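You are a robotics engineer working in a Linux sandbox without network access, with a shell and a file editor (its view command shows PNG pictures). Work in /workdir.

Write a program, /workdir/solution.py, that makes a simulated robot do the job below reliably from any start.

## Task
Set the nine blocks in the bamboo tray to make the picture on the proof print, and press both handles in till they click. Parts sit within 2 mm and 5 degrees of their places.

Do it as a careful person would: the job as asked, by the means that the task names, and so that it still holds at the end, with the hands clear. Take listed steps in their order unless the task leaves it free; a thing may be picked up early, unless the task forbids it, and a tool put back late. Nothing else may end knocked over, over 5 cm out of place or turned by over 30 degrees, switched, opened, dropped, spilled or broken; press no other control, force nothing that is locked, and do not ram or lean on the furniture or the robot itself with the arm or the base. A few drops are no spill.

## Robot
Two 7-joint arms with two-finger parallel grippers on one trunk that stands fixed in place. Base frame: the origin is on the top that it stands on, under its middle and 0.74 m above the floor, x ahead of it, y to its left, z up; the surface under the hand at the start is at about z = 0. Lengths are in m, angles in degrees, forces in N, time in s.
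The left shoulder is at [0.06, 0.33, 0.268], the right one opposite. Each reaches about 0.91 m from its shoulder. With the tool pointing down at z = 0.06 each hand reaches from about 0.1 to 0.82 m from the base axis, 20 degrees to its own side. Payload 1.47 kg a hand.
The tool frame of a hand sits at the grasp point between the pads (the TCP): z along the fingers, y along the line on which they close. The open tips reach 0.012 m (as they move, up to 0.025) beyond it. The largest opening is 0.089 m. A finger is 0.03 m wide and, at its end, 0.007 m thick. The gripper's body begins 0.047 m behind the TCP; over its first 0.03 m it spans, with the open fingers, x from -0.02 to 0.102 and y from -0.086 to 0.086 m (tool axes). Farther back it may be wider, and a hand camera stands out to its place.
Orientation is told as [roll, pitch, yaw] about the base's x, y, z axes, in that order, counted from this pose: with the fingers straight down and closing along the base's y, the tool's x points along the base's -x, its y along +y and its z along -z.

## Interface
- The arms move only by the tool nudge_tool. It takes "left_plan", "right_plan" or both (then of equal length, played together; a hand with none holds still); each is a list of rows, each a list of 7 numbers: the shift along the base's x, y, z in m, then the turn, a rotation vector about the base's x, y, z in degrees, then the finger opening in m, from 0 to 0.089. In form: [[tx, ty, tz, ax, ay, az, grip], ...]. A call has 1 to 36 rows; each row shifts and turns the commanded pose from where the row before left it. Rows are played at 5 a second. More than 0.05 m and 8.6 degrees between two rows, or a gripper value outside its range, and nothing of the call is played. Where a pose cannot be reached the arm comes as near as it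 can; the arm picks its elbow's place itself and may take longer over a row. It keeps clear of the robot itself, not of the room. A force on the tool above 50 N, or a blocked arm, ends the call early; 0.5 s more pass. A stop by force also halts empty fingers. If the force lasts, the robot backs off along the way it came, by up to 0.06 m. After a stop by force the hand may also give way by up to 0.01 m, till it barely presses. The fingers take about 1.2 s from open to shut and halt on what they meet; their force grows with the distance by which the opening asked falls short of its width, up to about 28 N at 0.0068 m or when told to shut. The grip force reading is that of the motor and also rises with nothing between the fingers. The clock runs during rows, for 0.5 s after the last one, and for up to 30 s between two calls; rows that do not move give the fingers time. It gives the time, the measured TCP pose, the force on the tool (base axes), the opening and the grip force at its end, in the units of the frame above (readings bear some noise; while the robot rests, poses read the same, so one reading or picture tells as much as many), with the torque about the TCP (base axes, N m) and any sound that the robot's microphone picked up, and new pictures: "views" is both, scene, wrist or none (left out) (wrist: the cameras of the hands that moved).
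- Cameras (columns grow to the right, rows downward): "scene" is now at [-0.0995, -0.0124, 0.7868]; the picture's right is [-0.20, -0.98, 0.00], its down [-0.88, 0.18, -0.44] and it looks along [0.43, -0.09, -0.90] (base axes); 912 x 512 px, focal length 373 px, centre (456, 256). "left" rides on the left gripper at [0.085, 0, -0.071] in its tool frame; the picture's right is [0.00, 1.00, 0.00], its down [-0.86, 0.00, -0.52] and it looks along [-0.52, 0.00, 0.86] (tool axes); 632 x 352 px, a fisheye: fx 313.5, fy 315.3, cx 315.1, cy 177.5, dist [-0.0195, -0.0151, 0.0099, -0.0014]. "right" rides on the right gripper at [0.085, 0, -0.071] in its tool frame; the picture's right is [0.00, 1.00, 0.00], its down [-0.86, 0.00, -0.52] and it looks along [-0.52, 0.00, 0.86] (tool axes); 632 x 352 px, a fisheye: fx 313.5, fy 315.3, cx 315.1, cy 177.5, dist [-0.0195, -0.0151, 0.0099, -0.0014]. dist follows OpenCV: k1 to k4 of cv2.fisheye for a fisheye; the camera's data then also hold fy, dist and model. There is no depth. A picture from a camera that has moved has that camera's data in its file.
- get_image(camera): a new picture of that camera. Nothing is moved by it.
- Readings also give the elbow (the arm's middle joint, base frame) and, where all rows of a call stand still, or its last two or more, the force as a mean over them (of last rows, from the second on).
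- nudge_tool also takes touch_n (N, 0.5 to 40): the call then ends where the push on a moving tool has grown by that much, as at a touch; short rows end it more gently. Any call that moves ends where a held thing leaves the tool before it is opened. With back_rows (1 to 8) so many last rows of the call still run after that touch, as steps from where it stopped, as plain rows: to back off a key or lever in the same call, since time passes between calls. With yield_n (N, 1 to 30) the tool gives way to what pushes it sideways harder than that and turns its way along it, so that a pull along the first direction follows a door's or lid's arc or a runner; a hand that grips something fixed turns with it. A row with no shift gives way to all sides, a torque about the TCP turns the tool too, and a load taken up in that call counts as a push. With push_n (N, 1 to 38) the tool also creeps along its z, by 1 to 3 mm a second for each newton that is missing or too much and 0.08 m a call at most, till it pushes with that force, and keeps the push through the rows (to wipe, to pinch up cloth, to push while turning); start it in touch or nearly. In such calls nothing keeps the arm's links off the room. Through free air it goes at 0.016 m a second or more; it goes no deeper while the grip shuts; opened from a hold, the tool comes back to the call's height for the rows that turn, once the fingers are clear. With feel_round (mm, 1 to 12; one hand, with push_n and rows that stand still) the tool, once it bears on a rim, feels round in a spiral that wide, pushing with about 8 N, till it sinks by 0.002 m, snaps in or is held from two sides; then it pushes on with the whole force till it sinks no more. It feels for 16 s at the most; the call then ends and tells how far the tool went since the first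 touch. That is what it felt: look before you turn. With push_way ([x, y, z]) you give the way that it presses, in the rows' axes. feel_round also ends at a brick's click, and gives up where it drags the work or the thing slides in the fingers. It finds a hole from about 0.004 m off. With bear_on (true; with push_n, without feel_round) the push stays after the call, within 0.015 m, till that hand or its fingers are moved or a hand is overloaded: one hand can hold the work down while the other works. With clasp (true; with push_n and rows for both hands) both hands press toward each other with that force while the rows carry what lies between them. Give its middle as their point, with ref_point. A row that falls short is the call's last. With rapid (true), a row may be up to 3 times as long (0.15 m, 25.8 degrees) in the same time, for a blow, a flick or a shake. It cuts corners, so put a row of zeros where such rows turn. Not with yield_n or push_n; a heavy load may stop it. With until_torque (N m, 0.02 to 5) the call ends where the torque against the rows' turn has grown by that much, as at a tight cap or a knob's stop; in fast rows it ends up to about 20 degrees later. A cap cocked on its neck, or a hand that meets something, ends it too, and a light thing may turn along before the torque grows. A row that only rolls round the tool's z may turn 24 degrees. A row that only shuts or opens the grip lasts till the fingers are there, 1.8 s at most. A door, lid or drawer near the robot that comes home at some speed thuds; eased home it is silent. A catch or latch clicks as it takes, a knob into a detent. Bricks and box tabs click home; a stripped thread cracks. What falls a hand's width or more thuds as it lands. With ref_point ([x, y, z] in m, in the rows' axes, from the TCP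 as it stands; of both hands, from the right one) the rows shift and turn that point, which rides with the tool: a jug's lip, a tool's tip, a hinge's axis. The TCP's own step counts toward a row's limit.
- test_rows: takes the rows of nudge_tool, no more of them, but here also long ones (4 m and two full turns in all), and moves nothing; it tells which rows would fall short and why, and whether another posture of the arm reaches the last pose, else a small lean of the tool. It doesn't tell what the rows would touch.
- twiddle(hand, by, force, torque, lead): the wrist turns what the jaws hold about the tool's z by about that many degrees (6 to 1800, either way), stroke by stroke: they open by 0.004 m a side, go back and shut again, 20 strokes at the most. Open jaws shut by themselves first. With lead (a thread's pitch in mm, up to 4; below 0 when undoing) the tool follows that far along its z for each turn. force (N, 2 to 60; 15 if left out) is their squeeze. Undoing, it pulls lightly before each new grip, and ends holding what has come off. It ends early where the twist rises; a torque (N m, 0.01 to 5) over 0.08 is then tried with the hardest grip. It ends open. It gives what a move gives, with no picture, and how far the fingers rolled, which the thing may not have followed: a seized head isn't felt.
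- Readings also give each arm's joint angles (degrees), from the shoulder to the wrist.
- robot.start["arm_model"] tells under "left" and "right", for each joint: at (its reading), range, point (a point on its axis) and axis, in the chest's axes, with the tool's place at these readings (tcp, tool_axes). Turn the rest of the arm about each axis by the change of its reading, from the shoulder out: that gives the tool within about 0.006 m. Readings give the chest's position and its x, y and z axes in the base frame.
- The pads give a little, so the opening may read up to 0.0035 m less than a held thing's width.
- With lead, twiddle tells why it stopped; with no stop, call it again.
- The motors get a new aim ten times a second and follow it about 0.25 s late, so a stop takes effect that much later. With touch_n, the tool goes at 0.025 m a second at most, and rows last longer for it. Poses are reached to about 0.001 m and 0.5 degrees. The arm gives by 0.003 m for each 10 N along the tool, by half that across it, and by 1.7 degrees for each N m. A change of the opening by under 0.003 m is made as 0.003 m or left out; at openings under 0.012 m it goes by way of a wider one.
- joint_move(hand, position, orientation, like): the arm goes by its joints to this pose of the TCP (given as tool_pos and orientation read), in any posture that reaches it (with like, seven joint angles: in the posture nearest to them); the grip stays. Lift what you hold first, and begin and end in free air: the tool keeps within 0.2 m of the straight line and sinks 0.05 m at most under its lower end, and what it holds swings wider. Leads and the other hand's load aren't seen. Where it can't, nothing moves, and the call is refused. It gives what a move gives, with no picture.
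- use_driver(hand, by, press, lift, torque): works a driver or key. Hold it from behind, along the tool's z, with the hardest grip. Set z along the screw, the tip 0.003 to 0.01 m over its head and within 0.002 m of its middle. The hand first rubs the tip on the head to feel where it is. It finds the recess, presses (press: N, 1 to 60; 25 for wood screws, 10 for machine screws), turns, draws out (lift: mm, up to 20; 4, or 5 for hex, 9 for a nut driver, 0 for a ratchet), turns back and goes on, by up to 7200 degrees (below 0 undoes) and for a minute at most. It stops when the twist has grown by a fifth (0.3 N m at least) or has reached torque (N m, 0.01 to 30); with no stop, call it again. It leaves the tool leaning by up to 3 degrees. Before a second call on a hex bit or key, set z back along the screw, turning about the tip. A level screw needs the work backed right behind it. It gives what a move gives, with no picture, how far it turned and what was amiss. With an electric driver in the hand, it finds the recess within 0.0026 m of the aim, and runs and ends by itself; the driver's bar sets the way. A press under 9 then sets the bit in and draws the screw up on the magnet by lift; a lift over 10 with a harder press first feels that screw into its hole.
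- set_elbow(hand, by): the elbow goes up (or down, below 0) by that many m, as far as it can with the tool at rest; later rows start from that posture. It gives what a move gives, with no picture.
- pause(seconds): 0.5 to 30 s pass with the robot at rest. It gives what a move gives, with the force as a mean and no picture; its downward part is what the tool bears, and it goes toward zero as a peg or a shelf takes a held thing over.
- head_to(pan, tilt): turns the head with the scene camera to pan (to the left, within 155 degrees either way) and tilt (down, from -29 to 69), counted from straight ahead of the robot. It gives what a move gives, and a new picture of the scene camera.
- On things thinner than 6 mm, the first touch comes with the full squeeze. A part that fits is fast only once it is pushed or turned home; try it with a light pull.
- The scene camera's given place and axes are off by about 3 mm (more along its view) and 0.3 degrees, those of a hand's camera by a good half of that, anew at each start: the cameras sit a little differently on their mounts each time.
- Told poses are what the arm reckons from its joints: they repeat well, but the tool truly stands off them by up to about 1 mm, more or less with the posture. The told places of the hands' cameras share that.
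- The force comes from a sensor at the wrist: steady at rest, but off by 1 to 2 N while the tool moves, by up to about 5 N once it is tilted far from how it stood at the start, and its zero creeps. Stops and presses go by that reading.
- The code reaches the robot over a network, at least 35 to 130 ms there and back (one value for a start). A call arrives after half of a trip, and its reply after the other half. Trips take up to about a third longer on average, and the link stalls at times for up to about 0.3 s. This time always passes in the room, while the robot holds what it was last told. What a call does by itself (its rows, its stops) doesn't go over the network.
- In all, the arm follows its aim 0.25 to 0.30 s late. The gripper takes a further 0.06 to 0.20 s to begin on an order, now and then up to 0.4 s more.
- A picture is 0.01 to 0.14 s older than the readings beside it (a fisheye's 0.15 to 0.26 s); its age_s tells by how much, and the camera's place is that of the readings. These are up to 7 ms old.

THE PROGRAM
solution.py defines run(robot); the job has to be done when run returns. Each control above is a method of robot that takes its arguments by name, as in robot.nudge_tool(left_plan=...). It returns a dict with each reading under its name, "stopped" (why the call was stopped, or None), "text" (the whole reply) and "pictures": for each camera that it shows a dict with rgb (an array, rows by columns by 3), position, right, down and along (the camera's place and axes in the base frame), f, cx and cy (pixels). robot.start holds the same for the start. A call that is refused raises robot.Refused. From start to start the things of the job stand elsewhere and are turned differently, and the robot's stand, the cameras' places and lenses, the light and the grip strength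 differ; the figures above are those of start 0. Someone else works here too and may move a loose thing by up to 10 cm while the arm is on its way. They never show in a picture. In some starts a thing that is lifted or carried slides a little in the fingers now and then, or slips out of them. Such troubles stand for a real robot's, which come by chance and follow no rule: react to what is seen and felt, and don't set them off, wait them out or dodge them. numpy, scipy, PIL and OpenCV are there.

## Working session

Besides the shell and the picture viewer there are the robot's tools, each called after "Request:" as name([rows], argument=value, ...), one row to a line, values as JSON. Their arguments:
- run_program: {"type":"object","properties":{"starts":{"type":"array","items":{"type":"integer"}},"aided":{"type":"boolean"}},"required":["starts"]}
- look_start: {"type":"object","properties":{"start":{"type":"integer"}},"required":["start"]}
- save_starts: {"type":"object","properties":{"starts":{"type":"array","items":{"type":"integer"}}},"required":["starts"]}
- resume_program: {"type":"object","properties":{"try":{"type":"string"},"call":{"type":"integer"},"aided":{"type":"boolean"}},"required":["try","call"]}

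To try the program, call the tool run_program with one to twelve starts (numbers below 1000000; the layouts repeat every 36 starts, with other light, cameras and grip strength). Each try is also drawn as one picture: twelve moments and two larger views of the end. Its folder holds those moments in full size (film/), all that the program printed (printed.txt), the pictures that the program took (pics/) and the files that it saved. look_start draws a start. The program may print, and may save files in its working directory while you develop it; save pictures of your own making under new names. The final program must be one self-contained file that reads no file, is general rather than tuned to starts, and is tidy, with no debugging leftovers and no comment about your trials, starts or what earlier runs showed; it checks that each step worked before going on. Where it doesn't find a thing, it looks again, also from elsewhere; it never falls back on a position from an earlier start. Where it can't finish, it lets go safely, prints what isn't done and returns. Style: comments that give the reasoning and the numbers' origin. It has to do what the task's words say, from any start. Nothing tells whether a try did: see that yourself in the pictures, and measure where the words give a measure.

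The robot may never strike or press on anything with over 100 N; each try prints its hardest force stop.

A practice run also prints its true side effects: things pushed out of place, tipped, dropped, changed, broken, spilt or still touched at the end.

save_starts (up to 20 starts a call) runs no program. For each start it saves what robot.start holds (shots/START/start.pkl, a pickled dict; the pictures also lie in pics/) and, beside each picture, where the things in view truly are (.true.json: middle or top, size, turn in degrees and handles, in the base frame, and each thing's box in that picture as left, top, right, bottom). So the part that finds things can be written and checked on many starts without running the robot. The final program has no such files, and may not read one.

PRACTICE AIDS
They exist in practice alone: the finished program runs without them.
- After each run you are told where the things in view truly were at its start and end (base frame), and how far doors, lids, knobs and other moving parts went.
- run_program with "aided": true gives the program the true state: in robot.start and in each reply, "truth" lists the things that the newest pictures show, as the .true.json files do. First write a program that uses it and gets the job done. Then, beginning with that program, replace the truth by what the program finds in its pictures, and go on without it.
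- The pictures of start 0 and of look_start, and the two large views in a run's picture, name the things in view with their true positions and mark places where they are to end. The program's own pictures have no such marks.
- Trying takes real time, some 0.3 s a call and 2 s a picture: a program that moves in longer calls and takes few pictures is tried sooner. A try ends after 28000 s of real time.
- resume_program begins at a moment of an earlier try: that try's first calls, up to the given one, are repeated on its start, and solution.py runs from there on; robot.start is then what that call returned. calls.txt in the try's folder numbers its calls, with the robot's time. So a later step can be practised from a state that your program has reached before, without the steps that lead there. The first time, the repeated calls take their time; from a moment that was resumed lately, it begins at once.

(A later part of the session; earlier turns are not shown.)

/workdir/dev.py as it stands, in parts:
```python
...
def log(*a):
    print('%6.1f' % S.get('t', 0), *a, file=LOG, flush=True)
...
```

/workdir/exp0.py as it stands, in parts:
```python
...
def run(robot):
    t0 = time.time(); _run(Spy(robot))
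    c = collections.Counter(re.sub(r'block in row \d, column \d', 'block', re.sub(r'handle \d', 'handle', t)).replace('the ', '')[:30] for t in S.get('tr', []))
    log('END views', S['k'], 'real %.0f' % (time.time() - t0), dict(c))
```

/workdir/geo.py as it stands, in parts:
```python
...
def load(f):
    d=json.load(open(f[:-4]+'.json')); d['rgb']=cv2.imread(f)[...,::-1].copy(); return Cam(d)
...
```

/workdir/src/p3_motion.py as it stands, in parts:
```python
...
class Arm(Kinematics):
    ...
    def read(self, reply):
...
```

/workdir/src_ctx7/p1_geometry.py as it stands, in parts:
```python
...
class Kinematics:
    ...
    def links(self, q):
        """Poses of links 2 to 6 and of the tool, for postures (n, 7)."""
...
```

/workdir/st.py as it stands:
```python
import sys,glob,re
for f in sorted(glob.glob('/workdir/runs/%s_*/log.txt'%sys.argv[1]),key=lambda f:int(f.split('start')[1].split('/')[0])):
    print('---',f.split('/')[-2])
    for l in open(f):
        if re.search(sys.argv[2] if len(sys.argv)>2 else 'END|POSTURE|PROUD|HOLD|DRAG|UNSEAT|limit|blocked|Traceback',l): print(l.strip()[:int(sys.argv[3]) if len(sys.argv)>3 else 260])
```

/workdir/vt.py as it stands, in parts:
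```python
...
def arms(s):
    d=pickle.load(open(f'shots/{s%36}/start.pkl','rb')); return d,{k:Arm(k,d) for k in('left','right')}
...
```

Request:
run_program(starts=[20,21,22,23,24,25,26,27,28,29,30,31], aided=true)

```text
start 20: the program ran to its end; ended at 1141 s after 664 calls; force stops 0; side effects: none; picture: runs/023_start20/film.png
truly, at the start (base frame, m): bamboo tray middle [0.33, -0.092, 0.019], turned -92.0 degrees; blue picture block middle [0.208, -0.414, 0.017], turned 147.0 degrees; white picture block middle [0.139, 0.132, 0.006], turned -158.0 degrees; yellow picture block middle [0.454, 0.278, 0.006], turned 89.0 degrees; green picture block middle [0.307, -0.294, 0.017], turned 103.0 degrees; red picture block middle [0.486, 0.112, 0.011], turned -112.0 degrees; orange picture block middle [0.125, 0.043, 0.006], turned -50.0 degrees; teal picture block middle [0.416, -0.345, 0.017], turned -45.0 degrees; purple picture block middle [0.163, 0.218, 0.006], turned -126.0 degrees; pink picture block middle [0.385, 0.085, 0.017], turned 7.0 degrees; tray handle middle [0.453, -0.238, 0.016], turned 0.0 degrees; tray handle middle [0.153, -0.176, 0.013], turned -148.0 degrees; picture work board middle [0.325, -0.092, 0.011], turned -92.0 degrees; proof print middle [0.61, -0.12, 0.133], turned -96.0 degrees
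truly, at the end (base frame, m): bamboo tray middle [0.331, -0.092, 0.019], turned -92.0 degrees; blue picture block middle [0.393, -0.034, 0.029], turned -92.0 degrees; white picture block middle [0.39, -0.094, 0.029], turned -92.0 degrees; yellow picture block middle [0.388, -0.154, 0.029], turned -93.0 degrees; green picture block middle [0.333, -0.032, 0.029], turned -92.0 degrees; red picture block middle [0.331, -0.092, 0.029], turned -92.0 degrees; orange picture block middle [0.328, -0.152, 0.029], turned -92.0 degrees; teal picture block middle [0.273, -0.03, 0.029], turned -92.0 degrees; purple picture block middle [0.271, -0.089, 0.029], turned -92.0 degrees; pink picture block middle [0.268, -0.149, 0.029], turned -92.0 degrees; tray handle middle [0.326, -0.2, 0.041], turned 88.0 degrees; tray handle middle [0.335, 0.016, 0.041], turned 88.0 degrees; white printed t-shirt middle [0.236, 0.566, 0.024], its own corners (two of the hem, then the upper outer ends) [[0.229, 0.595, 0.001], [0.217, 0.573, 0.001], [0.259, 0.516, 0.001], [0.155, 0.582, 0.007]], the middle of its top edge [0.297, 0.566, 0.01], 23% lying open
Done: the nine blocks make the picture, and both handles have clicked home.

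start 21: the program ran to its end; ended at 1183 s after 714 calls; force stops 0; side effects: none; picture: runs/023_start21/film.png
truly, at the start (base frame, m): bamboo tray middle [0.345, 0.131, 0.019], turned -87.0 degrees; blue picture block middle [0.131, -0.027, 0.006], turned 111.0 degrees; white picture block middle [0.025, 0.159, 0.006], turned 22.0 degrees; yellow picture block middle [0.182, 0.407, 0.013], turned 64.0 degrees; green picture block middle [0.241, -0.059, 0.017], turned 150.0 degrees; red picture block middle [0.311, 0.497, 0.013], turned 62.0 degrees; orange picture block middle [0.48, 0.39, 0.012], turned -47.0 degrees; teal picture block middle [0.326, -0.241, 0.012], turned -162.0 degrees; purple picture block middle [0.408, 0.458, 0.017], turned -81.0 degrees; pink picture block middle [0.302, 0.332, 0.017], turned -164.0 degrees; tray handle middle [0.367, -0.084, 0.018], turned -84.0 degrees; tray handle middle [0.425, -0.266, 0.007], turned 133.0 degrees; proof print middle [0.619, 0.101, 0.133], turned -88.0 degrees; picture work board middle [0.34, 0.131, 0.011], turned -87.0 degrees; white printed t-shirt middle [0.236, 0.766, 0.024], its own corners (two of the hem, then the upper outer ends) [[0.228, 0.795, 0.001], [0.217, 0.773, 0.001], [0.259, 0.716, 0.001], [0.155, 0.782, 0.007]], the middle of its top edge [0.297, 0.766, 0.01], 23% lying open
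truly, at the end (base frame, m): bamboo tray middle [0.345, 0.131, 0.019], turned -87.0 degrees; blue picture block middle [0.403, 0.193, 0.029], turned -87.0 degrees; white picture block middle [0.406, 0.134, 0.029], turned -87.0 degrees; yellow picture block middle [0.408, 0.074, 0.029], turned -88.0 degrees; green picture block middle [0.342, 0.191, 0.029], turned -87.0 degrees; red picture block middle [0.346, 0.131, 0.029], turned -88.0 degrees; orange picture block middle [0.349, 0.071, 0.029], turned -88.0 degrees; teal picture block middle [0.282, 0.189, 0.029], turned -87.0 degrees; purple picture block middle [0.285, 0.128, 0.029], turned -86.0 degrees; pink picture block middle [0.288, 0.068, 0.029], turned -87.0 degrees; tray handle middle [0.34, 0.239, 0.041], turned -87.0 degrees; tray handle middle [0.351, 0.023, 0.041], turned 93.0 degrees
Done: the nine blocks make the picture, and both handles have clicked home.

start 22: the program ran to its end; ended at 1026 s after 685 calls; force stops 0; side effects: none; picture: runs/023_start22/film.png
truly, at the start (base frame, m): bamboo tray middle [0.315, -0.1, 0.019], turned -90.0 degrees; blue picture block middle [0.126, -0.196, 0.006], turned -97.0 degrees; white picture block middle [0.19, 0.162, 0.017], turned -98.0 degrees; yellow picture block middle [0.448, 0.093, 0.014], turned -162.0 degrees; green picture block middle [0.49, -0.46, 0.006], turned 39.0 degrees; red picture block middle [0.264, 0.162, 0.017], turned 126.0 degrees; orange picture block middle [0.321, 0.314, 0.006], turned -163.0 degrees; teal picture block middle [0.477, -0.296, 0.006], turned 81.0 degrees; purple picture block middle [0.558, 0.115, 0.006], turned -97.0 degrees; pink picture block middle [0.362, 0.14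, 0.017], turned 148.0 degrees; tray handle middle [0.208, -0.391, 0.018], turned -149.0 degrees; tray handle middle [0.404, -0.355, 0.018], turned 169.0 degrees; proof print middle [0.618, -0.093, 0.133], turned -92.0 degrees; picture work board middle [0.31, -0.1, 0.011], turned -90.0 degrees; white printed t-shirt middle [0.236, 0.565, 0.024], its own corners (two of the hem, then the upper outer ends) [[0.229, 0.595, 0.001], [0.217, 0.573, 0.001], [0.26, 0.516, 0.001], [0.156, 0.581, 0.007]], the middle of its top edge [0.297, 0.566, 0.01], 23% lying open
truly, at the end (base frame, m): bamboo tray middle [0.315, -0.1, 0.019], turned -90.0 degrees; blue picture block middle [0.376, -0.041, 0.029], turned -90.0 degrees; white picture block middle [0.375, -0.1, 0.029], turned -89.0 degrees; yellow picture block middle [0.376, -0.16, 0.029], turned -90.0 degrees; green picture block middle [0.316, -0.04, 0.029], turned -90.0 degrees; red picture block middle [0.316, -0.1, 0.029], turned -89.0 degrees; orange picture block middle [0.316, -0.16, 0.029], turned -90.0 degrees; teal picture block middle [0.256, -0.04, 0.029], turned -89.0 degrees; purple picture block middle [0.255, -0.1, 0.029], turned -90.0 degrees; pink picture block middle [0.255, -0.161, 0.029], turned -90.0 degrees; tray handle middle [0.315, 0.008, 0.041], turned -90.0 degrees; tray handle middle [0.315, -0.208, 0.041], turned -90.0 degrees; white printed t-shirt middle [0.236, 0.565, 0.024], its own corners (two of the hem, then the upper outer ends) [[0.229, 0.595, 0.001], [0.217, 0.573, 0.001], [0.26, 0.516, 0.001], [0.156, 0.581, 0.007]], the middle of its top edge [0.297, 0.566, 0.01], 23% lying open
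Done: the nine blocks make the picture, and both handles have clicked home.

start 23: the program ran to its end; ended at 938 s after 617 calls; force stops 1, the hardest at 52 N; side effects: none; picture: runs/023_start23/film.png
truly, at the start (base frame, m): bamboo tray middle [0.315, -0.1, 0.019], turned -90.0 degrees; blue picture block middle [0.198, -0.412, 0.017], turned 46.0 degrees; white picture block middle [0.241, 0.288, 0.006], turned -124.0 degrees; yellow picture block middle [0.569, 0.215, 0.006], turned -150.0 degrees; green picture block middle [0.335, -0.285, 0.017], turned 23.0 degrees; red picture block middle [0.412, 0.144, 0.017], turned 2.0 degrees; orange picture block middle [0.312, 0.155, 0.017], turned 130.0 degrees; teal picture block middle [0.343, -0.478, 0.011], turned -108.0 degrees; purple picture block middle [0.56, 0.115, 0.006], turned -83.0 degrees; pink picture block middle [0.146, 0.08, 0.006], turned -50.0 degrees; tray handle middle [0.136, -0.217, 0.013], turned 164.0 degrees; tray handle middle [0.399, -0.426, 0.018], turned -81.0 degrees; picture work board middle [0.31, -0.1, 0.011], turned -90.0 degrees; proof print middle [0.597, -0.162, 0.133], turned -78.0 degrees
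truly, at the end (base frame, m): bamboo tray middle [0.315, -0.1, 0.019], turned -90.0 degrees; blue picture block middle [0.375, -0.04, 0.029], turned -90.0 degrees; white picture block middle [0.375, -0.1, 0.029], turned -90.0 degrees; yellow picture block middle [0.376, -0.159, 0.029], turned -90.0 degrees; green picture block middle [0.316, -0.04, 0.029], turned -89.0 degrees; red picture block middle [0.315, -0.1, 0.029], turned -90.0 degrees; orange picture block middle [0.315, -0.16, 0.029], turned -90.0 degrees; teal picture block middle [0.255, -0.041, 0.029], turned -90.0 degrees; purple picture block middle [0.255, -0.101, 0.029], turned -90.0 degrees; pink picture block middle [0.255, -0.16, 0.029], turned -90.0 degrees; tray handle middle [0.315, -0.208, 0.041], turned 90.0 degrees; tray handle middle [0.315, 0.008, 0.041], turned -90.0 degrees; white printed t-shirt middle [0.236, 0.566, 0.024], its own corners (two of the hem, then the upper outer ends) [[0.229, 0.595, 0.001], [0.217, 0.573, 0.001], [0.259, 0.516, 0.001], [0.155, 0.582, 0.007]], the middle of its top edge [0.297, 0.566, 0.01], 23% lying open
Done: the nine blocks make the picture, and both handles have clicked home.

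start 24: the program ran to its end; ended at 1013 s after 651 calls; force stops 0; side effects: none; picture: runs/023_start24/film.png
truly, at the start (base frame, m): bamboo tray middle [0.343, -0.001, 0.019], turned 167.0 degrees; white picture block middle [0.234, 0.17, 0.017], turned 120.0 degrees; yellow picture block middle [0.295, 0.353, 0.016], turned 38.0 degrees; green picture block middle [0.344, -0.163, 0.017], turned 91.0 degrees; red picture block middle [0.417, 0.252, 0.017], turned -173.0 degrees; orange picture block middle [0.581, 0.27, 0.006], turned 169.0 degrees; teal picture block middle [0.284, -0.374, 0.012], turned -141.0 degrees; purple picture block middle [0.46, 0.17, 0.006], turned 1.0 degrees; pink picture block middle [0.216, 0.259, 0.017], turned 14.0 degrees; tray handle middle [0.476, -0.217, 0.013], turned 0.0 degrees; proof print middle [0.62, 0.031, 0.133], turned -87.0 degrees; picture work board middle [0.31, 0.0, 0.011], turned -90.0 degrees; white printed t-shirt middle [0.236, 0.665, 0.024], its own corners (two of the hem, then the upper outer ends) [[0.229, 0.695, 0.001], [0.217, 0.673, 0.001], [0.26, 0.616, 0.001], [0.156, 0.681, 0.007]], the middle of its top edge [0.297, 0.666, 0.01], 23% lying open
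truly, at the end (base frame, m): bamboo tray middle [0.343, -0.001, 0.019], turned 167.0 degrees; blue picture block middle [0.299, 0.071, 0.029], turned -13.0 degrees; white picture block middle [0.357, 0.057, 0.029], turned -13.0 degrees; yellow picture block middle [0.415, 0.044, 0.029], turned -13.0 degrees; green picture block middle [0.285, 0.013, 0.029], turned -13.0 degrees; red picture block middle [0.343, -0.002, 0.029], turned -13.0 degrees; orange picture block middle [0.401, -0.015, 0.029], turned -13.0 degrees; teal picture block middle [0.271, -0.045, 0.029], turned -13.0 degrees; purple picture block middle [0.33, -0.06, 0.029], turned -13.0 degrees; pink picture block middle [0.389, -0.074, 0.029], turned -13.0 degrees; tray handle middle [0.449, -0.026, 0.041], turned 167.0 degrees; tray handle middle [0.238, 0.024, 0.041], turned 167.0 degrees
Done: the nine blocks make the picture, and both handles have clicked home.

start 25: the program ran to its end; ended at 1019 s after 651 calls; force stops 0; side effects: none; picture: runs/023_start25/film.png
truly, at the start (base frame, m): bamboo tray middle [0.284, -0.116, 0.018], turned -3.0 degrees; blue picture block middle [0.461, -0.248, 0.013], turned -6.0 degrees; white picture block middle [0.457, -0.027, 0.016], turned -109.0 degrees; yellow picture block middle [0.432, 0.106, 0.017], turned -33.0 degrees; green picture block middle [0.199, -0.267, 0.017], turned -139.0 degrees; red picture block middle [0.189, 0.158, 0.013], turned 59.0 degrees; orange picture block middle [0.211, 0.074, 0.017], turned 4.0 degrees; teal picture block middle [0.231, -0.409, 0.017], turned 113.0 degrees; purple picture block middle [0.207, 0.274, 0.006], turned 180.0 degrees; pink picture block middle [0.39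, 0.229, 0.016], turned -53.0 degrees; tray handle middle [0.264, -0.283, 0.018], turned 175.0 degrees; tray handle middle [0.309, -0.515, 0.007], turned 90.0 degrees; picture work board middle [0.326, -0.123, 0.011], turned -92.0 degrees; proof print middle [0.604, -0.057, 0.133], turned -87.0 degrees
truly, at the end (base frame, m): bamboo tray middle [0.284, -0.116, 0.018], turned -3.0 degrees; blue picture block middle [0.228, -0.053, 0.027], turned -3.0 degrees; white picture block middle [0.287, -0.056, 0.028], turned -3.0 degrees; yellow picture block middle [0.348, -0.06, 0.029], turned -3.0 degrees; green picture block middle [0.224, -0.113, 0.027], turned -3.0 degrees; red picture block middle [0.284, -0.116, 0.028], turned -4.0 degrees; orange picture block middle [0.344, -0.119, 0.029], turned -3.0 degrees; teal picture block middle [0.22, -0.172, 0.027], turned -3.0 degrees; purple picture block middle [0.281, -0.177, 0.028], turned -3.0 degrees; pink picture block middle [0.341, -0.179, 0.029], turned -3.0 degrees; tray handle middle [0.392, -0.122, 0.041], turned 177.0 degrees; tray handle middle [0.176, -0.11, 0.039], turned 177.0 degrees
Done: the nine blocks make the picture, and both handles have clicked home.

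start 26: the program ran to its end; ended at 1302 s after 799 calls; force stops 0; side effects: none; picture: runs/023_start26/film.png
truly, at the start (base frame, m): bamboo tray middle [0.352, -0.137, 0.019], turned 4.0 degrees; blue picture block middle [0.218, -0.443, 0.017], turned -148.0 degrees; white picture block middle [0.255, 0.136, 0.017], turned -46.0 degrees; yellow picture block middle [0.457, 0.024, 0.017], turned 132.0 degrees; green picture block middle [0.31, -0.585, 0.006], turned 55.0 degrees; red picture block middle [0.282, 0.029, 0.017], turned -11.0 degrees; orange picture block middle [0.419, 0.189, 0.014], turned 27.0 degrees; teal picture block middle [0.328, -0.331, 0.017], turned -5.0 degrees; purple picture block middle [0.405, 0.112, 0.017], turned 173.0 degrees; pink picture block middle [0.148, 0.039, 0.006], turned -49.0 degrees; tray handle middle [0.421, -0.351, 0.018], turned 127.0 degrees; tray handle middle [0.227, -0.332, 0.018], turned 179.0 degrees; proof print middle [0.597, -0.191, 0.133], turned -90.0 degrees; picture work board middle [0.333, -0.172, 0.011], turned -90.0 degrees; white printed t-shirt middle [0.236, 0.466, 0.024], its own corners (two of the hem, then the upper outer ends) [[0.229, 0.495, 0.001], [0.217, 0.473, 0.001], [0.259, 0.416, 0.001], [0.156, 0.482, 0.007]], the middle of its top edge [0.297, 0.466, 0.01], 23% lying open
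truly, at the end (base frame, m): bamboo tray middle [0.352, -0.137, 0.019], turned 4.0 degrees; blue picture block middle [0.416, -0.192, 0.029], turned -175.0 degrees; white picture block middle [0.357, -0.197, 0.029], turned -176.0 degrees; yellow picture block middle [0.296, -0.201, 0.029], turned -176.0 degrees; green picture block middle [0.411, -0.132, 0.029], turned -176.0 degrees; red picture block middle [0.352, -0.136, 0.029], turned -176.0 degrees; orange picture block middle [0.292, -0.141, 0.029], turned -176.0 degrees; teal picture block middle [0.407, -0.072, 0.029], turned -175.0 degrees; purple picture block middle [0.348, -0.077, 0.029], turned -176.0 degrees; pink picture block middle [0.287, -0.081, 0.029], turned -176.0 degrees; tray handle middle [0.459, -0.128, 0.041], turned -176.0 degrees; tray handle middle [0.244, -0.145, 0.041], turned -176.0 degrees; white printed t-shirt middle [0.236, 0.466, 0.024], its own corners (two of the hem, then the upper outer ends) [[0.229, 0.495, 0.001], [0.217, 0.473, 0.001], [0.259, 0.416, 0.001], [0.156, 0.482, 0.007]], the middle of its top edge [0.297, 0.466, 0.01], 23% lying open; picture work board middle [0.334, -0.172, 0.011], turned -90.0 degrees
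Done: the nine blocks make the picture, and both handles have clicked home.

start 27: the program ran to its end; ended at 995 s after 658 calls; force stops 0; side effects: none; picture: runs/023_start27/film.png
truly, at the start (base frame, m): bamboo tray middle [0.273, -0.09, 0.019], turned -88.0 degrees; blue picture block middle [0.473, -0.297, 0.006], turned 20.0 degrees; white picture block middle [0.121, 0.16, 0.013], turned 68.0 degrees; yellow picture block middle [0.155, 0.067, 0.017], turned -93.0 degrees; green picture block middle [0.175, -0.383, 0.017], turned 119.0 degrees; red picture block middle [0.343, 0.248, 0.017], turned 11.0 degrees; orange picture block middle [0.495, 0.153, 0.006], turned 80.0 degrees; teal picture block middle [0.374, -0.345, 0.017], turned -69.0 degrees; purple picture block middle [0.308, 0.172, 0.017], turned 47.0 degrees; pink picture block middle [0.265, 0.095, 0.017], turned 5.0 degrees; tray handle middle [0.308, -0.26, 0.018], turned 102.0 degrees; tray handle middle [0.285, -0.515, 0.007], turned 121.0 degrees; picture work board middle [0.268, -0.09, 0.011], turned -88.0 degrees; proof print middle [0.606, -0.083, 0.133], turned -93.0 degrees
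truly, at the end (base frame, m): bamboo tray middle [0.273, -0.09, 0.019], turned -88.0 degrees; blue picture block middle [0.332, -0.028, 0.029], turned -89.0 degrees; white picture block middle [0.333, -0.088, 0.029], turned -88.0 degrees; yellow picture block middle [0.335, -0.149, 0.029], turned -89.0 degrees; green picture block middle [0.272, -0.03, 0.029], turned -88.0 degrees; red picture block middle [0.274, -0.091, 0.029], turned -88.0 degrees; orange picture block middle [0.275, -0.15, 0.029], turned -88.0 degrees; teal picture block middle [0.211, -0.032, 0.029], turned -89.0 degrees; purple picture block middle [0.213, -0.091, 0.029], turned -88.0 degrees; pink picture block middle [0.215, -0.151, 0.029], turned -88.0 degrees; tray handle middle [0.276, -0.198, 0.041], turned 92.0 degrees; tray handle middle [0.27, 0.018, 0.041], turned 92.0 degrees; white printed t-shirt middle [0.236, 0.566, 0.024], its own corners (two of the hem, then the upper outer ends) [[0.229, 0.595, 0.001], [0.217, 0.573, 0.001], [0.259, 0.516, 0.001], [0.155, 0.582, 0.007]], the middle of its top edge [0.297, 0.566, 0.01], 23% lying open
Done: the nine blocks make the picture, and both handles have clicked home.

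start 28: the program ran to its end; ended at 1157 s after 731 calls; force stops 1, the hardest at 52 N; side effects: none; picture: runs/023_start28/film.png
truly, at the start (base frame, m): bamboo tray middle [0.315, -0.1, 0.019], turned -90.0 degrees; blue picture block middle [0.066, -0.182, 0.006], turned 103.0 degrees; white picture block middle [0.521, 0.187, 0.006], turned 86.0 degrees; yellow picture block middle [0.116, 0.081, 0.006], turned 1.0 degrees; green picture block middle [0.25, -0.305, 0.017], turned -114.0 degrees; red picture block middle [0.395, 0.204, 0.017], turned 33.0 degrees; orange picture block middle [0.08, 0.194, 0.006], turned 136.0 degrees; teal picture block middle [0.511, -0.328, 0.006], turned -30.0 degrees; purple picture block middle [0.325, 0.124, 0.017], turned -61.0 degrees; pink picture block middle [0.403, 0.103, 0.017], turned -156.0 degrees; tray handle middle [0.359, -0.347, 0.018], turned 47.0 degrees; tray handle middle [0.251, -0.484, 0.007], turned 95.0 degrees; proof print middle [0.614, -0.103, 0.133], turned -86.0 degrees; picture work board middle [0.31, -0.1, 0.011], turned -90.0 degrees; white printed t-shirt middle [0.236, 0.566, 0.024], its own corners (two of the hem, then the upper outer ends) [[0.229, 0.595, 0.001], [0.217, 0.573, 0.001], [0.259, 0.516, 0.001], [0.155, 0.582, 0.007]], the middle of its top edge [0.297, 0.566, 0.01], 23% lying open
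truly, at the end (base frame, m): bamboo tray middle [0.315, -0.1, 0.019], turned -90.0 degrees; blue picture block middle [0.375, -0.04, 0.029], turned -90.0 degrees; white picture block middle [0.376, -0.101, 0.029], turned -90.0 degrees; yellow picture block middle [0.376, -0.16, 0.029], turned -90.0 degrees; green picture block middle [0.315, -0.041, 0.029], turned -90.0 degrees; red picture block middle [0.315, -0.1, 0.029], turned -90.0 degrees; orange picture block middle [0.316, -0.16, 0.029], turned -90.0 degrees; teal picture block middle [0.255, -0.04, 0.029], turned -89.0 degrees; purple picture block middle [0.255, -0.1, 0.029], turned -90.0 degrees; pink picture block middle [0.256, -0.16, 0.029], turned -90.0 degrees; tray handle middle [0.315, 0.008, 0.041], turned -90.0 degrees; tray handle middle [0.315, -0.208, 0.041], turned -90.0 degrees; white printed t-shirt middle [0.236, 0.566, 0.024], its own corners (two of the hem, then the upper outer ends) [[0.229, 0.595, 0.001], [0.217, 0.573, 0.001], [0.259, 0.516, 0.001], [0.155, 0.582, 0.007]], the middle of its top edge [0.297, 0.566, 0.01], 23% lying open
Done: the nine blocks make the picture, and both handles have clicked home.

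start 29: the program ran to its end; ended at 935 s after 596 calls; force stops 0; side effects: none; picture: runs/023_start29/film.png
truly, at the start (base frame, m): bamboo tray middle [0.315, 0.0, 0.019], turned -90.0 degrees; blue picture block middle [0.098, -0.166, 0.006], turned -107.0 degrees; white picture block middle [0.234, 0.296, 0.017], turned 45.0 degrees; yellow picture block middle [0.056, 0.178, 0.006], turned -38.0 degrees; green picture block middle [0.253, -0.402, 0.006], turned -27.0 degrees; red picture block middle [0.385, 0.206, 0.017], turned -40.0 degrees; orange picture block middle [0.228, 0.221, 0.017], turned 103.0 degrees; teal picture block middle [0.411, -0.265, 0.017], turned 172.0 degrees; purple picture block middle [0.462, 0.223, 0.012], turned -156.0 degrees; pink picture block middle [0.508, 0.353, 0.006], turned 60.0 degrees; tray handle middle [0.198, -0.128, 0.018], turned -166.0 degrees; tray handle middle [0.221, -0.289, 0.018], turned 13.0 degrees; proof print middle [0.602, -0.031, 0.133], turned -96.0 degrees; picture work board middle [0.31, 0.0, 0.011], turned -90.0 degrees
truly, at the end (base frame, m): bamboo tray middle [0.315, 0.0, 0.019], turned -90.0 degrees; blue picture block middle [0.375, 0.061, 0.029], turned -90.0 degrees; white picture block middle [0.375, 0.0, 0.029], turned -90.0 degrees; yellow picture block middle [0.375, -0.06, 0.029], turned -90.0 degrees; green picture block middle [0.315, 0.06, 0.029], turned -89.0 degrees; red picture block middle [0.316, 0.0, 0.029], turned -90.0 degrees; orange picture block middle [0.316, -0.06, 0.029], turned -90.0 degrees; teal picture block middle [0.255, 0.06, 0.029], turned -90.0 degrees; purple picture block middle [0.255, 0.0, 0.029], turned -90.0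 degrees; pink picture block middle [0.256, -0.06, 0.029], turned -90.0 degrees; tray handle middle [0.315, 0.108, 0.041], turned -90.0 degrees; tray handle middle [0.315, -0.108, 0.041], turned 90.0 degrees
Done: the nine blocks make the picture, and both handles have clicked home.

start 30: the program ran to its end; ended at 917 s after 592 calls; force stops 0; side effects: none; picture: runs/023_start30/film.png
truly, at the start (base frame, m): bamboo tray middle [0.286, 0.017, 0.019], turned -94.0 degrees; blue picture block middle [0.268, -0.167, 0.017], turned -97.0 degrees; white picture block middle [0.477, 0.287, 0.006], turned -175.0 degrees; yellow picture block middle [0.335, 0.243, 0.017], turned 50.0 degrees; green picture block middle [0.133, -0.155, 0.014], turned 56.0 degrees; red picture block middle [0.3, 0.363, 0.017], turned -144.0 degrees; orange picture block middle [0.2, 0.21, 0.017], turned 29.0 degrees; teal picture block middle [0.364, -0.264, 0.017], turned 128.0 degrees; purple picture block middle [0.434, 0.171, 0.012], turned -96.0 degrees; pink picture block middle [0.216, 0.285, 0.017], turned 138.0 degrees; tray handle middle [0.439, -0.196, 0.007], turned 52.0 degrees; tray handle middle [0.269, -0.382, 0.007], turned -157.0 degrees; proof print middle [0.57, -0.004, 0.133], turned -94.0 degrees; picture work board middle [0.281, 0.017, 0.011], turned -94.0 degrees; white printed t-shirt middle [0.236, 0.666, 0.024], its own corners (two of the hem, then the upper outer ends) [[0.229, 0.695, 0.001], [0.217, 0.673, 0.001], [0.259, 0.616, 0.001], [0.155, 0.682, 0.007]], the middle of its top edge [0.297, 0.666, 0.01], 23% lying open
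truly, at the end (base frame, m): bamboo tray middle [0.287, 0.017, 0.019], turned -94.0 degrees; blue picture block middle [0.351, 0.073, 0.029], turned -94.0 degrees; white picture block middle [0.346, 0.012, 0.029], turned -94.0 degrees; yellow picture block middle [0.342, -0.048, 0.029], turned -94.0 degrees; green picture block middle [0.291, 0.076, 0.029], turned -94.0 degrees; red picture block middle [0.287, 0.017, 0.029], turned -94.0 degrees; orange picture block middle [0.282, -0.043, 0.029], turned -94.0 degrees; teal picture block middle [0.231, 0.081, 0.029], turned -94.0 degrees; purple picture block middle [0.226, 0.021, 0.029], turned -94.0 degrees; pink picture block middle [0.223, -0.038, 0.029], turned -94.0 degrees; tray handle middle [0.295, 0.125, 0.041], turned -94.0 degrees; tray handle middle [0.279, -0.091, 0.041], turned 86.0 degrees
Done: the nine blocks make the picture, and both handles have clicked home.

start 31: the program ran to its end; ended at 1153 s after 718 calls; force stops 0; side effects: none; picture: runs/023_start31/film.png
truly, at the start (base frame, m): bamboo tray middle [0.265, -0.15, 0.019], turned -90.0 degrees; blue picture block middle [0.383, -0.35, 0.017], turned -5.0 degrees; white picture block middle [0.279, 0.165, 0.017], turned -95.0 degrees; yellow picture block middle [0.334, 0.24, 0.006], turned -113.0 degrees; green picture block middle [-0.001, -0.206, 0.006], turned -76.0 degrees; red picture block middle [0.163, 0.127, 0.017], turned 71.0 degrees; orange picture block middle [0.159, 0.046, 0.017], turned 167.0 degrees; teal picture block middle [0.224, -0.519, 0.012], turned 91.0 degrees; purple picture block middle [0.413, -0.056, 0.011], turned 73.0 degrees; pink picture block middle [0.446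, 0.118, 0.006], turned -164.0 degrees; tray handle middle [0.26, -0.412, 0.035], turned -90.0 degrees; tray handle middle [0.292, -0.548, 0.013], turned -90.0 degrees; proof print middle [0.557, -0.094, 0.133], turned -87.0 degrees; picture work board middle [0.26, -0.15, 0.011], turned -90.0 degrees
truly, at the end (base frame, m): bamboo tray middle [0.265, -0.15, 0.019], turned -90.0 degrees; blue picture block middle [0.326, -0.09, 0.029], turned -90.0 degrees; white picture block middle [0.325, -0.151, 0.029], turned -91.0 degrees; yellow picture block middle [0.325, -0.209, 0.029], turned -90.0 degrees; green picture block middle [0.265, -0.09, 0.029], turned -90.0 degrees; red picture block middle [0.265, -0.15, 0.029], turned -90.0 degrees; orange picture block middle [0.265, -0.21, 0.029], turned -90.0 degrees; teal picture block middle [0.205, -0.09, 0.029], turned -90.0 degrees; purple picture block middle [0.205, -0.15, 0.029], turned -89.0 degrees; pink picture block middle [0.205, -0.21, 0.029], turned -90.0 degrees; tray handle middle [0.265, -0.258, 0.041], turned 90.0 degrees; tray handle middle [0.265, -0.042, 0.041], turned -90.0 degrees; picture work board middle [0.26, -0.15, 0.011], turned -90.0 degrees
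Done: the nine blocks make the picture, and both handles have clicked home.
```

```bash
cd /workdir && python3 st.py 023 'END|UNSEAT|DRAG|PROUD' 330 | sed 's/END views//' ; for s in 23 28; do echo "--- $s"; grep -n -B9 -A8 -E "limit|blocked|above 50|force on the tool (rose|went|was)" runs/023_start$s/log.txt | cut -c1-270 | head -40; done
```

```text
--- 023_start20
669.8   PROUD [0.1 0.1 0.2 0.2 0.3 0.2 0.5 0.2 0.4]
776.8   DRAG handle 1 (0.4517 -0.2392 0.0134 y-0.5 t108.1) err -1.3 -1.2 -2.6 yaw -0.5 tilt 115
832.9   DRAG handle 1 (0.4560 -0.2576 0.0135 y-2.9 t108.1) err -0.0 -0.6 -0.5 yaw -0.9 tilt 110
1139.0   PROUD [0.5 0.3 0.2 0.4 0.2 0.2 0.4 0.6 0.7]
1141.0  84 real 1763 {'block that lies face down is n': 1, 'right arm came out in another ': 2, 'hands could not get at handle': 1, 'handle cannot be seated from t': 1, 'no clear way for right arm': 1}
--- 023_start21
687.3   PROUD [0.4 0.6 0.9 0.6 0.6 0.8 0.7 0.7 0.8]
806.8   DRAG handle 2 (0.3672 -0.0827 0.0177 y95.8 t90.0) err 0.2 1.3 -0.3 yaw -1.2 tilt 90
862.6   DRAG handle 2 (0.3675 -0.0824 0.0181 y95.7 t90.0) err 0.5 0.6 0.1 yaw -30.3 tilt 90
1177.4   PROUD [0.8 0.7 0.6 0.7 0.5 0.7 0.6 0.7 0.4]
1183.4  89 real 1802 {'tray is not where it was': 1, 'joint_move was refused: it fou': 1, 'hands could not get at handle': 1}
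--- 023_start22
723.2   PROUD [ 0.4  0.5  0.4  0.3  0.2  0.2 -0.2 -0.1 -0.3]
1021.4   PROUD [-0.3 -0.2 -0.2 -0.1 -0.3 -0.3 -0.1 -0.  -0.1]
1026.3  87 real 1522 {'block slipped out of fingers': 2, 'no clear way for right arm': 1}
--- 023_start23
625.3   PROUD [0.3 0.2 0.1 0.2 0.2 0.1 0.2 0.1 0.2]
936.0   PROUD [0.2 0.4 0.4 0.3 0.  0.3 0.3 0.2 0. ]
938.4  76 real 1381 {'no clear way for right arm': 2, 'left arm has no posture for it': 1}
--- 023_start24
692.8   PROUD [1.  0.8 0.4 1.  1.1 1.4 1.  1.  1.2]
1008.6   PROUD [ 0.7  0.2 -0.6  1.   0.7  0.6  0.9  0.8  0.7]
1012.5  79 real 1529 {'joint_move was refused: it fou': 1, 'tray is not where it was': 1, 'left arm has no posture for it': 1, 'no clear way for right arm': 1}
--- 023_start25
689.3   PROUD [0.8 0.8 0.9 1.  1.2 0.9 1.1 1.2 1.4]
1012.8   PROUD [0.4 0.2 0.  0.3 0.2 0.1 0.4 0.3 0.1]
1019.0  81 real 1496 {'block slipped out of fingers': 2, 'right arm came out in another ': 1}
--- 023_start26
730.7   DRAG orange (0.3844 0.0529 0.0253 y-178.4 t163.0) err 0.4 3.9 8.3 yaw 1.6 tilt 0
740.9   DRAG orange (0.3839 0.0522 0.0240 y-179.6 t164.1) err -0.1 3.2 7.0 yaw 0.4 tilt 0
750.7   DRAG orange (0.3845 0.0534 0.0261 y-177.6 t161.5) err 0.5 4.4 9.1 yaw 2.4 tilt 0
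761.2   DRAG orange (0.3844 0.0538 0.0260 y-178.1 t161.2) err 0.4 4.8 9.0 yaw 1.9 tilt 0
771.8   DRAG orange (0.3842 0.0543 0.0266 y-178.3 t160.7) err 0.2 5.3 9.6 yaw 1.7 tilt 0
786.9   DRAG orange (0.3829 0.0501 0.0256 y-178.4 t164.0) err -1.1 1.1 8.6 yaw 1.6 tilt 0
796.6   DRAG orange (0.3833 0.0488 0.0221 y179.3 t170.4) err -0.7 -0.2 5.1 yaw -0.7 tilt 0
807.7   DRAG orange (0.3828 0.0498 0.0211 y179.5 t171.3) err -1.2 0.8 4.1 yaw -0.5 tilt 0
817.4   DRAG orange (0.3830 0.0494 0.0205 y-179.5 t172.6) err -1.0 0.4 3.5 yaw 0.5 tilt 0
829.5   DRAG orange (0.3841 0.0514 0.0231 y178.9 t166.2) err 0.1 2.4 6.1 yaw -1.1 tilt 0
974.7   PROUD [0.5 0.5 0.7 0.3 0.6 1.  0.4 0.7 0.9]
1296.7   PROUD [-0.   0.3  0.6  0.2  0.3  0.6  0.2  0.4  0.8]
1301.7  108 real 1940 {'block slipped out of fingers': 2, 'block is nowhere to be seen': 1, 'block that lies face down is n': 1, 'joint_move was refused: it fou': 1, 'there is no room to take block': 10, 'left arm came out in another p': 3}
--- 023_start27
680.9   PROUD [0.8 0.7 0.8 0.7 0.7 0.7 0.8 0.5 0.5]
988.3   PROUD [-0.3 -0.2 -0.4 -0.4 -0.5 -0.4 -0.7 -0.5 -0.8]
994.7  80 real 1473 {'block slipped out of fingers': 1, 'no clear way for right arm': 1}
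--- 023_start28
683.1   PROUD [ 0.  -0.1  0.   0.1  0.1 -0.4  0.  -0.1  0. ]
1149.9   PROUD [0.5 0.1 0.1 0.8 0.9 0.4 1.3 1.  0.9]
1157.1  103 real 1695 {'right arm has no posture for i': 1, 'tray is not where it was': 1, 'hands could not get at handle': 1, 'no clear way for right arm': 2}
--- 023_start29
621.6   PROUD [0.4 0.7 0.2 0.6 0.8 0.2 0.8 0.4 0.3]
932.5   PROUD [0.1 0.2 0.3 0.3 0.4 0.3 0.4 0.6 0.7]
935.4  75 real 1382 {'joint_move was refused: it fou': 1, 'no clear way for left arm': 1}
--- 023_start30
608.8   PROUD [ 0.4 -0.  -0.3  0.5 -0.1 -0.4  0.2  0.2 -0.4]
913.6   PROUD [ 0.8  0.5  0.3  0.1  0.2  0.1  0.1  0.1 -0.3]
916.9  70 real 1327 {'right arm has no posture for i': 1}
--- 023_start31
761.2   PROUD [-0.2 -0.2 -0.1 -0.3 -0.2 -0.2 -0.2 -0.4 -0.5]
1148.2   PROUD [-0.6 -0.7 -0.6 -0.5 -0.6 -0.8 -0.5 -0.6 -0.8]
1153.1  93 real 1642 {'left arm came out in another p': 4, 'block slipped out of fingers': 4, 'handle slipped out of fingers': 1}
--- 23
182- 808.0   in hand change [-0.8 -1.7  2.4 -0.   0.3  0.1] err -0.9 1.1 -1.4 yaw -0.0 tilt 0 tray (0.3144 -0.1009 0.0261 y-90.0 t0.1)
183- 808.0   in hand change [ 0.9  1.9 -1.8 -0.1  0.3  0.4] err 0.1 -0.8 0.4 yaw -0.4 tilt 0 tray (0.3144 -0.1009 0.0261 y-90.0 t0.1)
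184- 808.0   OFF [-0.62  2.87 -1.49 -0.06  0.44  0.42]
185- 813.3   touch z 0.0834 off [-0.6 -0.2  1.9 -0.   0.3 -0.2] F [ 0.2 -0.1  0.4] True
186- 815.6 view 74 call 552 right eye [ 0.383 -0.357  0.227] 0.2s
187- 817.0 view 75 call 554 left eye [ 0.418 -0.209  0.151] 0.2s MOVED 11 handle 2(0.3063 -0.2092 0.0412 y-89.7 t0.1)err -8.7 -1.2 -0.8 yaw 0.3 tilt 0
188- 817.0   drops in True
189- 820.2   PRESS (0.3144 -0.2088 0.0410 y-90.0 t0.1) err -0.6 -0.8 -1.0 yaw 0.0 tilt 0
190- 825.2   HOLD jut -121 right (0.3441 -0.3379 0.1257 y-90.2 t117.2) [-0.2  4.1  0.5]
191: 834.2   CALL 562 nudge_tool ['heard: snap'] stopped in row 5 (left hand): the force on the tool passed its limit at 52 N (the readings are from after the  [0.315, -0.2134, 0.0883] [0.344, -0.3381, 0.126]
192- 835.4   SEAT handle 2 err -0.6 -0.8 -1.0 yaw 0.0 tilt 0
193- 836.3 == INSPECT
194- 845.9 view 76 call 571 right eye [ 0.272 -0.005  0.271] 0.3s
195- 936.0   PROUD [0.2 0.4 0.4 0.3 0.  0.3 0.3 0.2 0. ]
196- 938.4 END views 76 real 1381 {'no clear way for right arm': 2, 'left arm has no posture for it': 1}
--- 28
220-1006.7   in hand change [-1.4 -0.5  2.1  0.  -0.1  0. ] err -2.0 0.8 -3.6 yaw -0.3 tilt 1 tray (0.3135 -0.0992 0.0266 y-89.8 t0.2)
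221-1006.7   in hand change [ 0.1  0.4 -0.3 -0.   0.1  0. ] err -1.9 0.4 -3.3 yaw -0.3 tilt 1 tray (0.3135 -0.0992 0.0266 y-89.8 t0.2)
222-1006.7   OFF [ 0.75  2.27  1.51  0.01 -0.28 -0.49]
223-1013.5   touch z 0.0802 off [-0.2  0.3 -3.  -0.   0.3 -0. ] F [ 0.1  1.5 -0.3] True
224-1016.2 view 100 call 659 right eye [ 0.395 -0.381  0.195] 0.2s
225-1017.7 view 101 call 661 left eye [ 0.418 -0.207  0.147] 0.3s
226-1017.7   drops in True
227-1021.1   PRESS (0.3139 -0.2073 0.0414 y90.3 t0.2) err -1.1 0.7 -0.6 yaw 0.3 tilt 0
228-1026.0   HOLD jut -119 right (0.3195 -0.3357 0.1305 y-143.3 t121.7) [ 0.5 -0.3 -0.3]
229:1035.4   CALL 669 nudge_tool ['heard: snap'] stopped in row 8 (left hand): the force on the tool passed its limit at 52 N (the readings are from after the  [0.3148, -0.2121, 0.0875] [0.3195, -0.3357, 0.1305]
230-1036.8   SEAT handle 2 err -1.1 0.7 -0.6 yaw 0.3 tilt 0
231-1037.9 == INSPECT
232-1048.1 view 102 call 677 right eye [ 0.401 -0.086  0.272] 0.2s
233-1052.7 view 103 call 680 right eye [ 0.267 -0.02   0.271] 0.3s
234-1149.9   PROUD [0.5 0.1 0.1 0.8 0.9 0.4 1.3 1.  0.9]
235-1157.1 END views 103 real 1695 {'right arm has no posture for i': 1, 'tray is not where it was': 1, 'hands could not get at handle': 1, 'no clear way for right arm': 2}
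```

```bash
cd /workdir && cat > tmp/t33.py <<'E'
import glob,re,numpy as np
for f in sorted(glob.glob('/workdir/runs/02[0-9]_start*/log.txt')):
    L=open(f).read().split('\n'); out=[]
    for i,l in enumerate(L):
        if 'PRESS' in l:
            p=[float(x) for x in re.search(r'\((\S+) (\S+) (\S+) ',l).groups()]
            h=[x for x in L[i:i+5] if 'HOLD' in x]; s=[x for x in L[i:i+8] if 'snap' in x]
            if not h or not s: out.append('??'); continue
            side='left' if ' right (' in h[0] else 'right'
            out.append('%s y%.2f %s %.1fs %s'%(side[0],p[1],'D' if 'drops' in L[i-1] else ' ',float(s[0].split()[0])-float(h[0].split()[0]), np.round(1e3*(np.array(eval(re.findall(r'\[[-0-9., ]+\]',s[0])[-2 if side=='left' else -1]))-p)[:3]-[0,0,47],1)))
    print(f.split('/')[-2].ljust(12),' | '.join(o.ljust(40) for o in out))
E
python3 tmp/t33.py; grep -n -B3 -A6 "^562\|^ *562" runs/023_start23/calls.txt | cut -c1-250
```

```text
020_start1   l y-0.11   2.9s [ 0.9 -0.4 -0.4]         | r y-0.12   3.3s [ 0.3 -0.1 -0.1]        
020_start11  l y0.11   2.6s [ 0.5 -0.6  0. ]          | r y-0.11   2.6s [0.2 0.7 0.2]           
020_start19  l y-0.06   4.7s [ 0.2 -0.4  0.1]         | l y-0.05   3.2s [0.4 0.2 1.3]           
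020_start2   l y-0.02   2.8s [ 0.  -1.3  0.4]         | l y-0.24 D 3.8s [ 0.3 -0.6 -0.2]        
020_start34  
020_start4   l y0.02   2.8s [-0.7 -1.9  0.6]          | l y-0.20   8.7s [ 0.1 -6.4  2.6]        
020_start5   l y-0.09   3.0s [ 0.2 -0.8  0.5]         | r y-0.31   2.9s [ 0.1 -0.5  0.6]        
020_start6   l y-0.09   3.0s [ 0.7 -1.6  0.3]         | l y-0.31   3.4s [ 0.  -1.1 -1.3]        
020_start7   l y0.08   2.5s [1.  0.2 0.8]             | l y-0.13   3.4s [-0.5 -1.  -0.4]        
020_start9   l y-0.07 D 2.5s [ 0.5 -0.2 -0.3]         | l y-0.08   3.2s [ 0.9  0.8 -0.3]        
021_start0   l y0.06   2.6s [ 0.5 -0.4  0.8]          | l y-0.16   3.2s [ 0.1 -0.2  0.4]        
021_start10  l y0.07   2.8s [-0.3 -0.8 -0.2]          | r y-0.15 D 6.3s [ 0.1  0.4 -0.5]        
021_start12  l y0.01 D 2.6s [-0.1 -1.1  0.6]          | l y-0.21 D 3.4s [ 0.5 -0.3 -0.2]        
021_start13  l y-0.01   2.7s [0.4 0.4 0.7]            | r y0.21   3.5s [-1.7  0.6  0.2]         
021_start14  l y0.11   2.3s [0.1 0.5 0.3]             | l y-0.11   3.0s [ 0.9 -0.2  0.3]        
021_start15  r y-0.02   2.7s [ 0.9 -0.1 -1.7]         | l y-0.03 D 3.0s [-0.1 -0.6 -0.4]        
021_start16  l y-0.01 D 2.3s [ 0.8 -0.3 -0.7]         | l y-0.07 D 3.6s [ 2.4 -0.7 -1. ]        
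021_start17  l y-0.09   2.8s [ 0.2 -2.  -1.8]         | l y0.13 D 5.7s [ 0.2 -0.1 -0.4]         
021_start18  l y0.01 D 2.5s [ 0.9 -1.1  0.3]          | l y-0.21   3.6s [-0.2 -1.1  0.5]        
021_start3   r y-0.02   2.9s [-0.7 -0.4  1. ]         | l y0.05 D 2.9s [ 1.1 -0.5  0.4]         
021_start34  l y-0.12 D 2.9s [ 0.2 -0.2 -0.7]         | l y-0.15   3.5s [-1.3  0.1 -0.2]        
021_start8   l y-0.04   2.7s [ 0.1 -0.8  0.5]         | l y-0.26   3.4s [ 0.9 -1.5 -0.6]        
023_start20  r y0.02   2.7s [-1.3  1.1  0.6]          | l y-0.20 D 3.6s [-0.3 -0.5 -0.4]        
023_start21  l y0.02   2.5s [-0.2 -0.2 -0.2]          | r y0.24   3.9s [0.4 0.8 0.7]            
023_start22  l y0.01 D 6.4s [-0.1 -0.5 -0.6]          | l y-0.21 D 3.3s [ 0.4 -0.8 -0.4]        
023_start23  l y0.01 D 2.7s [ 0.4 -0.8 -0.3]          | l y-0.21 D 9.0s [ 0.6 -4.6  0.3]        
023_start24  l y0.02 D 2.6s [0.4 0.1 0.2]             | l y-0.03   7.2s [0.1 1.5 0. ]           
023_start25  l y-0.11 D 2.7s [-0.6  0.2  0.1]         | l y-0.12   3.6s [-0.6  0.1  0.8]        
023_start26  l y-0.13   3.6s [ 1.  -1.7  0.9]         | l y-0.14   3.0s [0.6 0.  0. ]           
023_start27  l y0.02   2.4s [0.4 0.2 0.4]             | l y-0.20   8.0s [ 1.5 -5.9  0.1]        
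023_start28  l y0.01 D 2.7s [ 0.3 -0.8 -1. ]          | l y-0.21 D 9.4s [ 0.9 -4.8 -0.9]        
023_start29  r y0.11   3.4s [0.4 0.4 0.4]             | l y-0.11 D 2.9s [-0.4 -0.3 -0.6]        
023_start30  l y-0.09   3.0s [-0.6 -0.6  0.1]         | l y0.12   2.6s [ 0.6 -0.3  0.7]         
023_start31  l y-0.04   2.7s [ 0.3 -0.5 -0.3]         | r y-0.26 D 2.2s [ 0.5 -0.3 -1.2]        
559-559 825.2 s nudge_tool
560-560 828.6 s nudge_tool
561-561 832.6 s nudge_tool
562:562 834.2 s nudge_tool
563-563 835.4 s nudge_tool
564-564 836.3 s nudge_tool
565-565 839.3 s joint_move
566-566 840.7 s joint_move
567-567 842.0 s joint_move
568-568 843.5 s joint_move
```

```bash
cd /workdir && grep -rh -o "the commanded pose now li.\{0,260\}" runs/00*/ runs/01[0-3]*/ --include=*.txt 2>/dev/null | sort | uniq -c | sort -rn | head -5; grep -rh -o "passed its limit.\{0,300\}" runs/0* --include=*.txt | head -3; python3 - <<'E'
import pickle,numpy as np
for r in ['020_start4','023_start23','023_start27','023_start28','021_start18','023_start22','021_start12','023_start20']:
    jm=pickle.load(open(f'/workdir/runs/{r}/jm.pkl','rb'))
    import re
    L=open(f'/workdir/runs/{r}/log.txt').read().split('\n')
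    t=[float(l.split()[0]) for l in L if 'PRESS' in l][-1]
    k=[int(re.search(r'view (\d+)',l).group(1)) for l in L if ' view ' in l and ' left ' in l and float(l.split()[0])<t][-1]
    x=pickle.load(open(f'/workdir/runs/{r}/v{k:03d}.pkl','rb'))
    c=[j for j in jm if j[0]=='left' and j[3] is not None]
    import sys; sys.path.insert(0,'/workdir')
    from vt import arms
    d,A=arms(int(r.split('start')[1])); a=A['left']
    best=min(c,key=lambda j: np.linalg.norm(a.links(np.array(j[3]))[-1][0][:3]-x['tool'][:3]))
    print(r,best[3],x['tool'][:3,3].round(3),x['tool'][:3,0].round(2))
E
```

```text
     32 the commanded pose now lies on the row's line, as far along as the tool got
     16 the commanded pose now lies on the row's line, as far along as the tool got []
      2 the commanded pose now lies on the row's line, as far along as the tool got ['heard: snap']
passed its limit at 50 N (the readings are from after the [0.2703, 0.3602, 0.4004] [0.2664, -0.1283, 0.0628]
passed its limit at 52 N (the readings are from after the  [0.315, -0.2134, 0.0883] [0.344, -0.3381, 0.126]
passed its limit at 52 N (the readings are from after the  [0.3148, -0.2121, 0.0875] [0.3195, -0.3357, 0.1305]
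020_start4 [45.8, 29.4, 20.4, 93.8, -11.7, 58.7, -108.9] [ 0.336 -0.192  0.082] [-1.   -0.02  0.  ]
023_start23 [28.5, 39.1, 45.8, 88.9, -30.1, 64.7, 81.0] [ 0.333 -0.209  0.083] [ 1.    0.01 -0.02]
023_start27 [28.2, 32.8, 49.7, 100.0, -28.1, 60.8, -90.5] [ 0.259 -0.197  0.08 ] [-1.   -0.03  0.  ]
023_start28 [33.4, 36.1, 38.3, 89.5, -24.3, 62.7, 77.8] [ 0.335 -0.207  0.081] [ 1.    0.   -0.01]
021_start18 [24.0, 40.0, 53.4, 92.6, -34.7, 65.0, -94.1] [ 0.309 -0.204  0.082] [-1.    0.    0.01]
023_start22 [-72.8, -39.3, 127.0, 93.3, 33.7, 64.9, -134.3] [ 0.297 -0.209  0.078] [-1.   -0.    0.01]
021_start12 [-85.9, -37.0, 139.5, 89.3, 26.1, 63.4, 47.4] [ 0.337 -0.21   0.082] [ 1.    0.   -0.07]
023_start20 [48.6, 30.9, 16.3, 90.8, -9.0, 59.3, 65.1] [ 0.344 -0.201  0.079] [ 1.   -0.03  0.  ]
```

```bash
cd /workdir && sed -n 552,563p runs/023_start23/calls.txt; cat > solution.py <<'E'
def run(robot):
    def show(r, tag):
        print(tag, r['time'], r['left_tool_pos'], r['left_orientation'], r['left_ft_force'], r['left_torque'], r['left_joint angles'], str(r['stopped'])[:40], 'SNAP' if 'snap' in r['text'] else '')
    show(robot.start, 'start')
    for k in range(16):
        r = robot.nudge_tool(left_plan=[[0, 0, -.001, 0, 0, 0, 0]] + [[0] * 7] * 2)
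        show(r, k)
        if 'snap' in r['text'] or r['stopped']:
            break
    r = robot.nudge_tool(left_plan=[[0, 0, .004, 0, 0, 0, 0]] * 5)
    show(r, 'up')
E
```

```text
552 815.6 s get_image
553 817.0 s pause
554 817.0 s get_image
555 818.4 s nudge_tool
556 820.2 s nudge_tool
557 821.5 s nudge_tool
558 822.3 s nudge_tool
559 825.2 s nudge_tool
560 828.6 s nudge_tool
561 832.6 s nudge_tool
562 834.2 s nudge_tool
563 835.4 s nudge_tool
```

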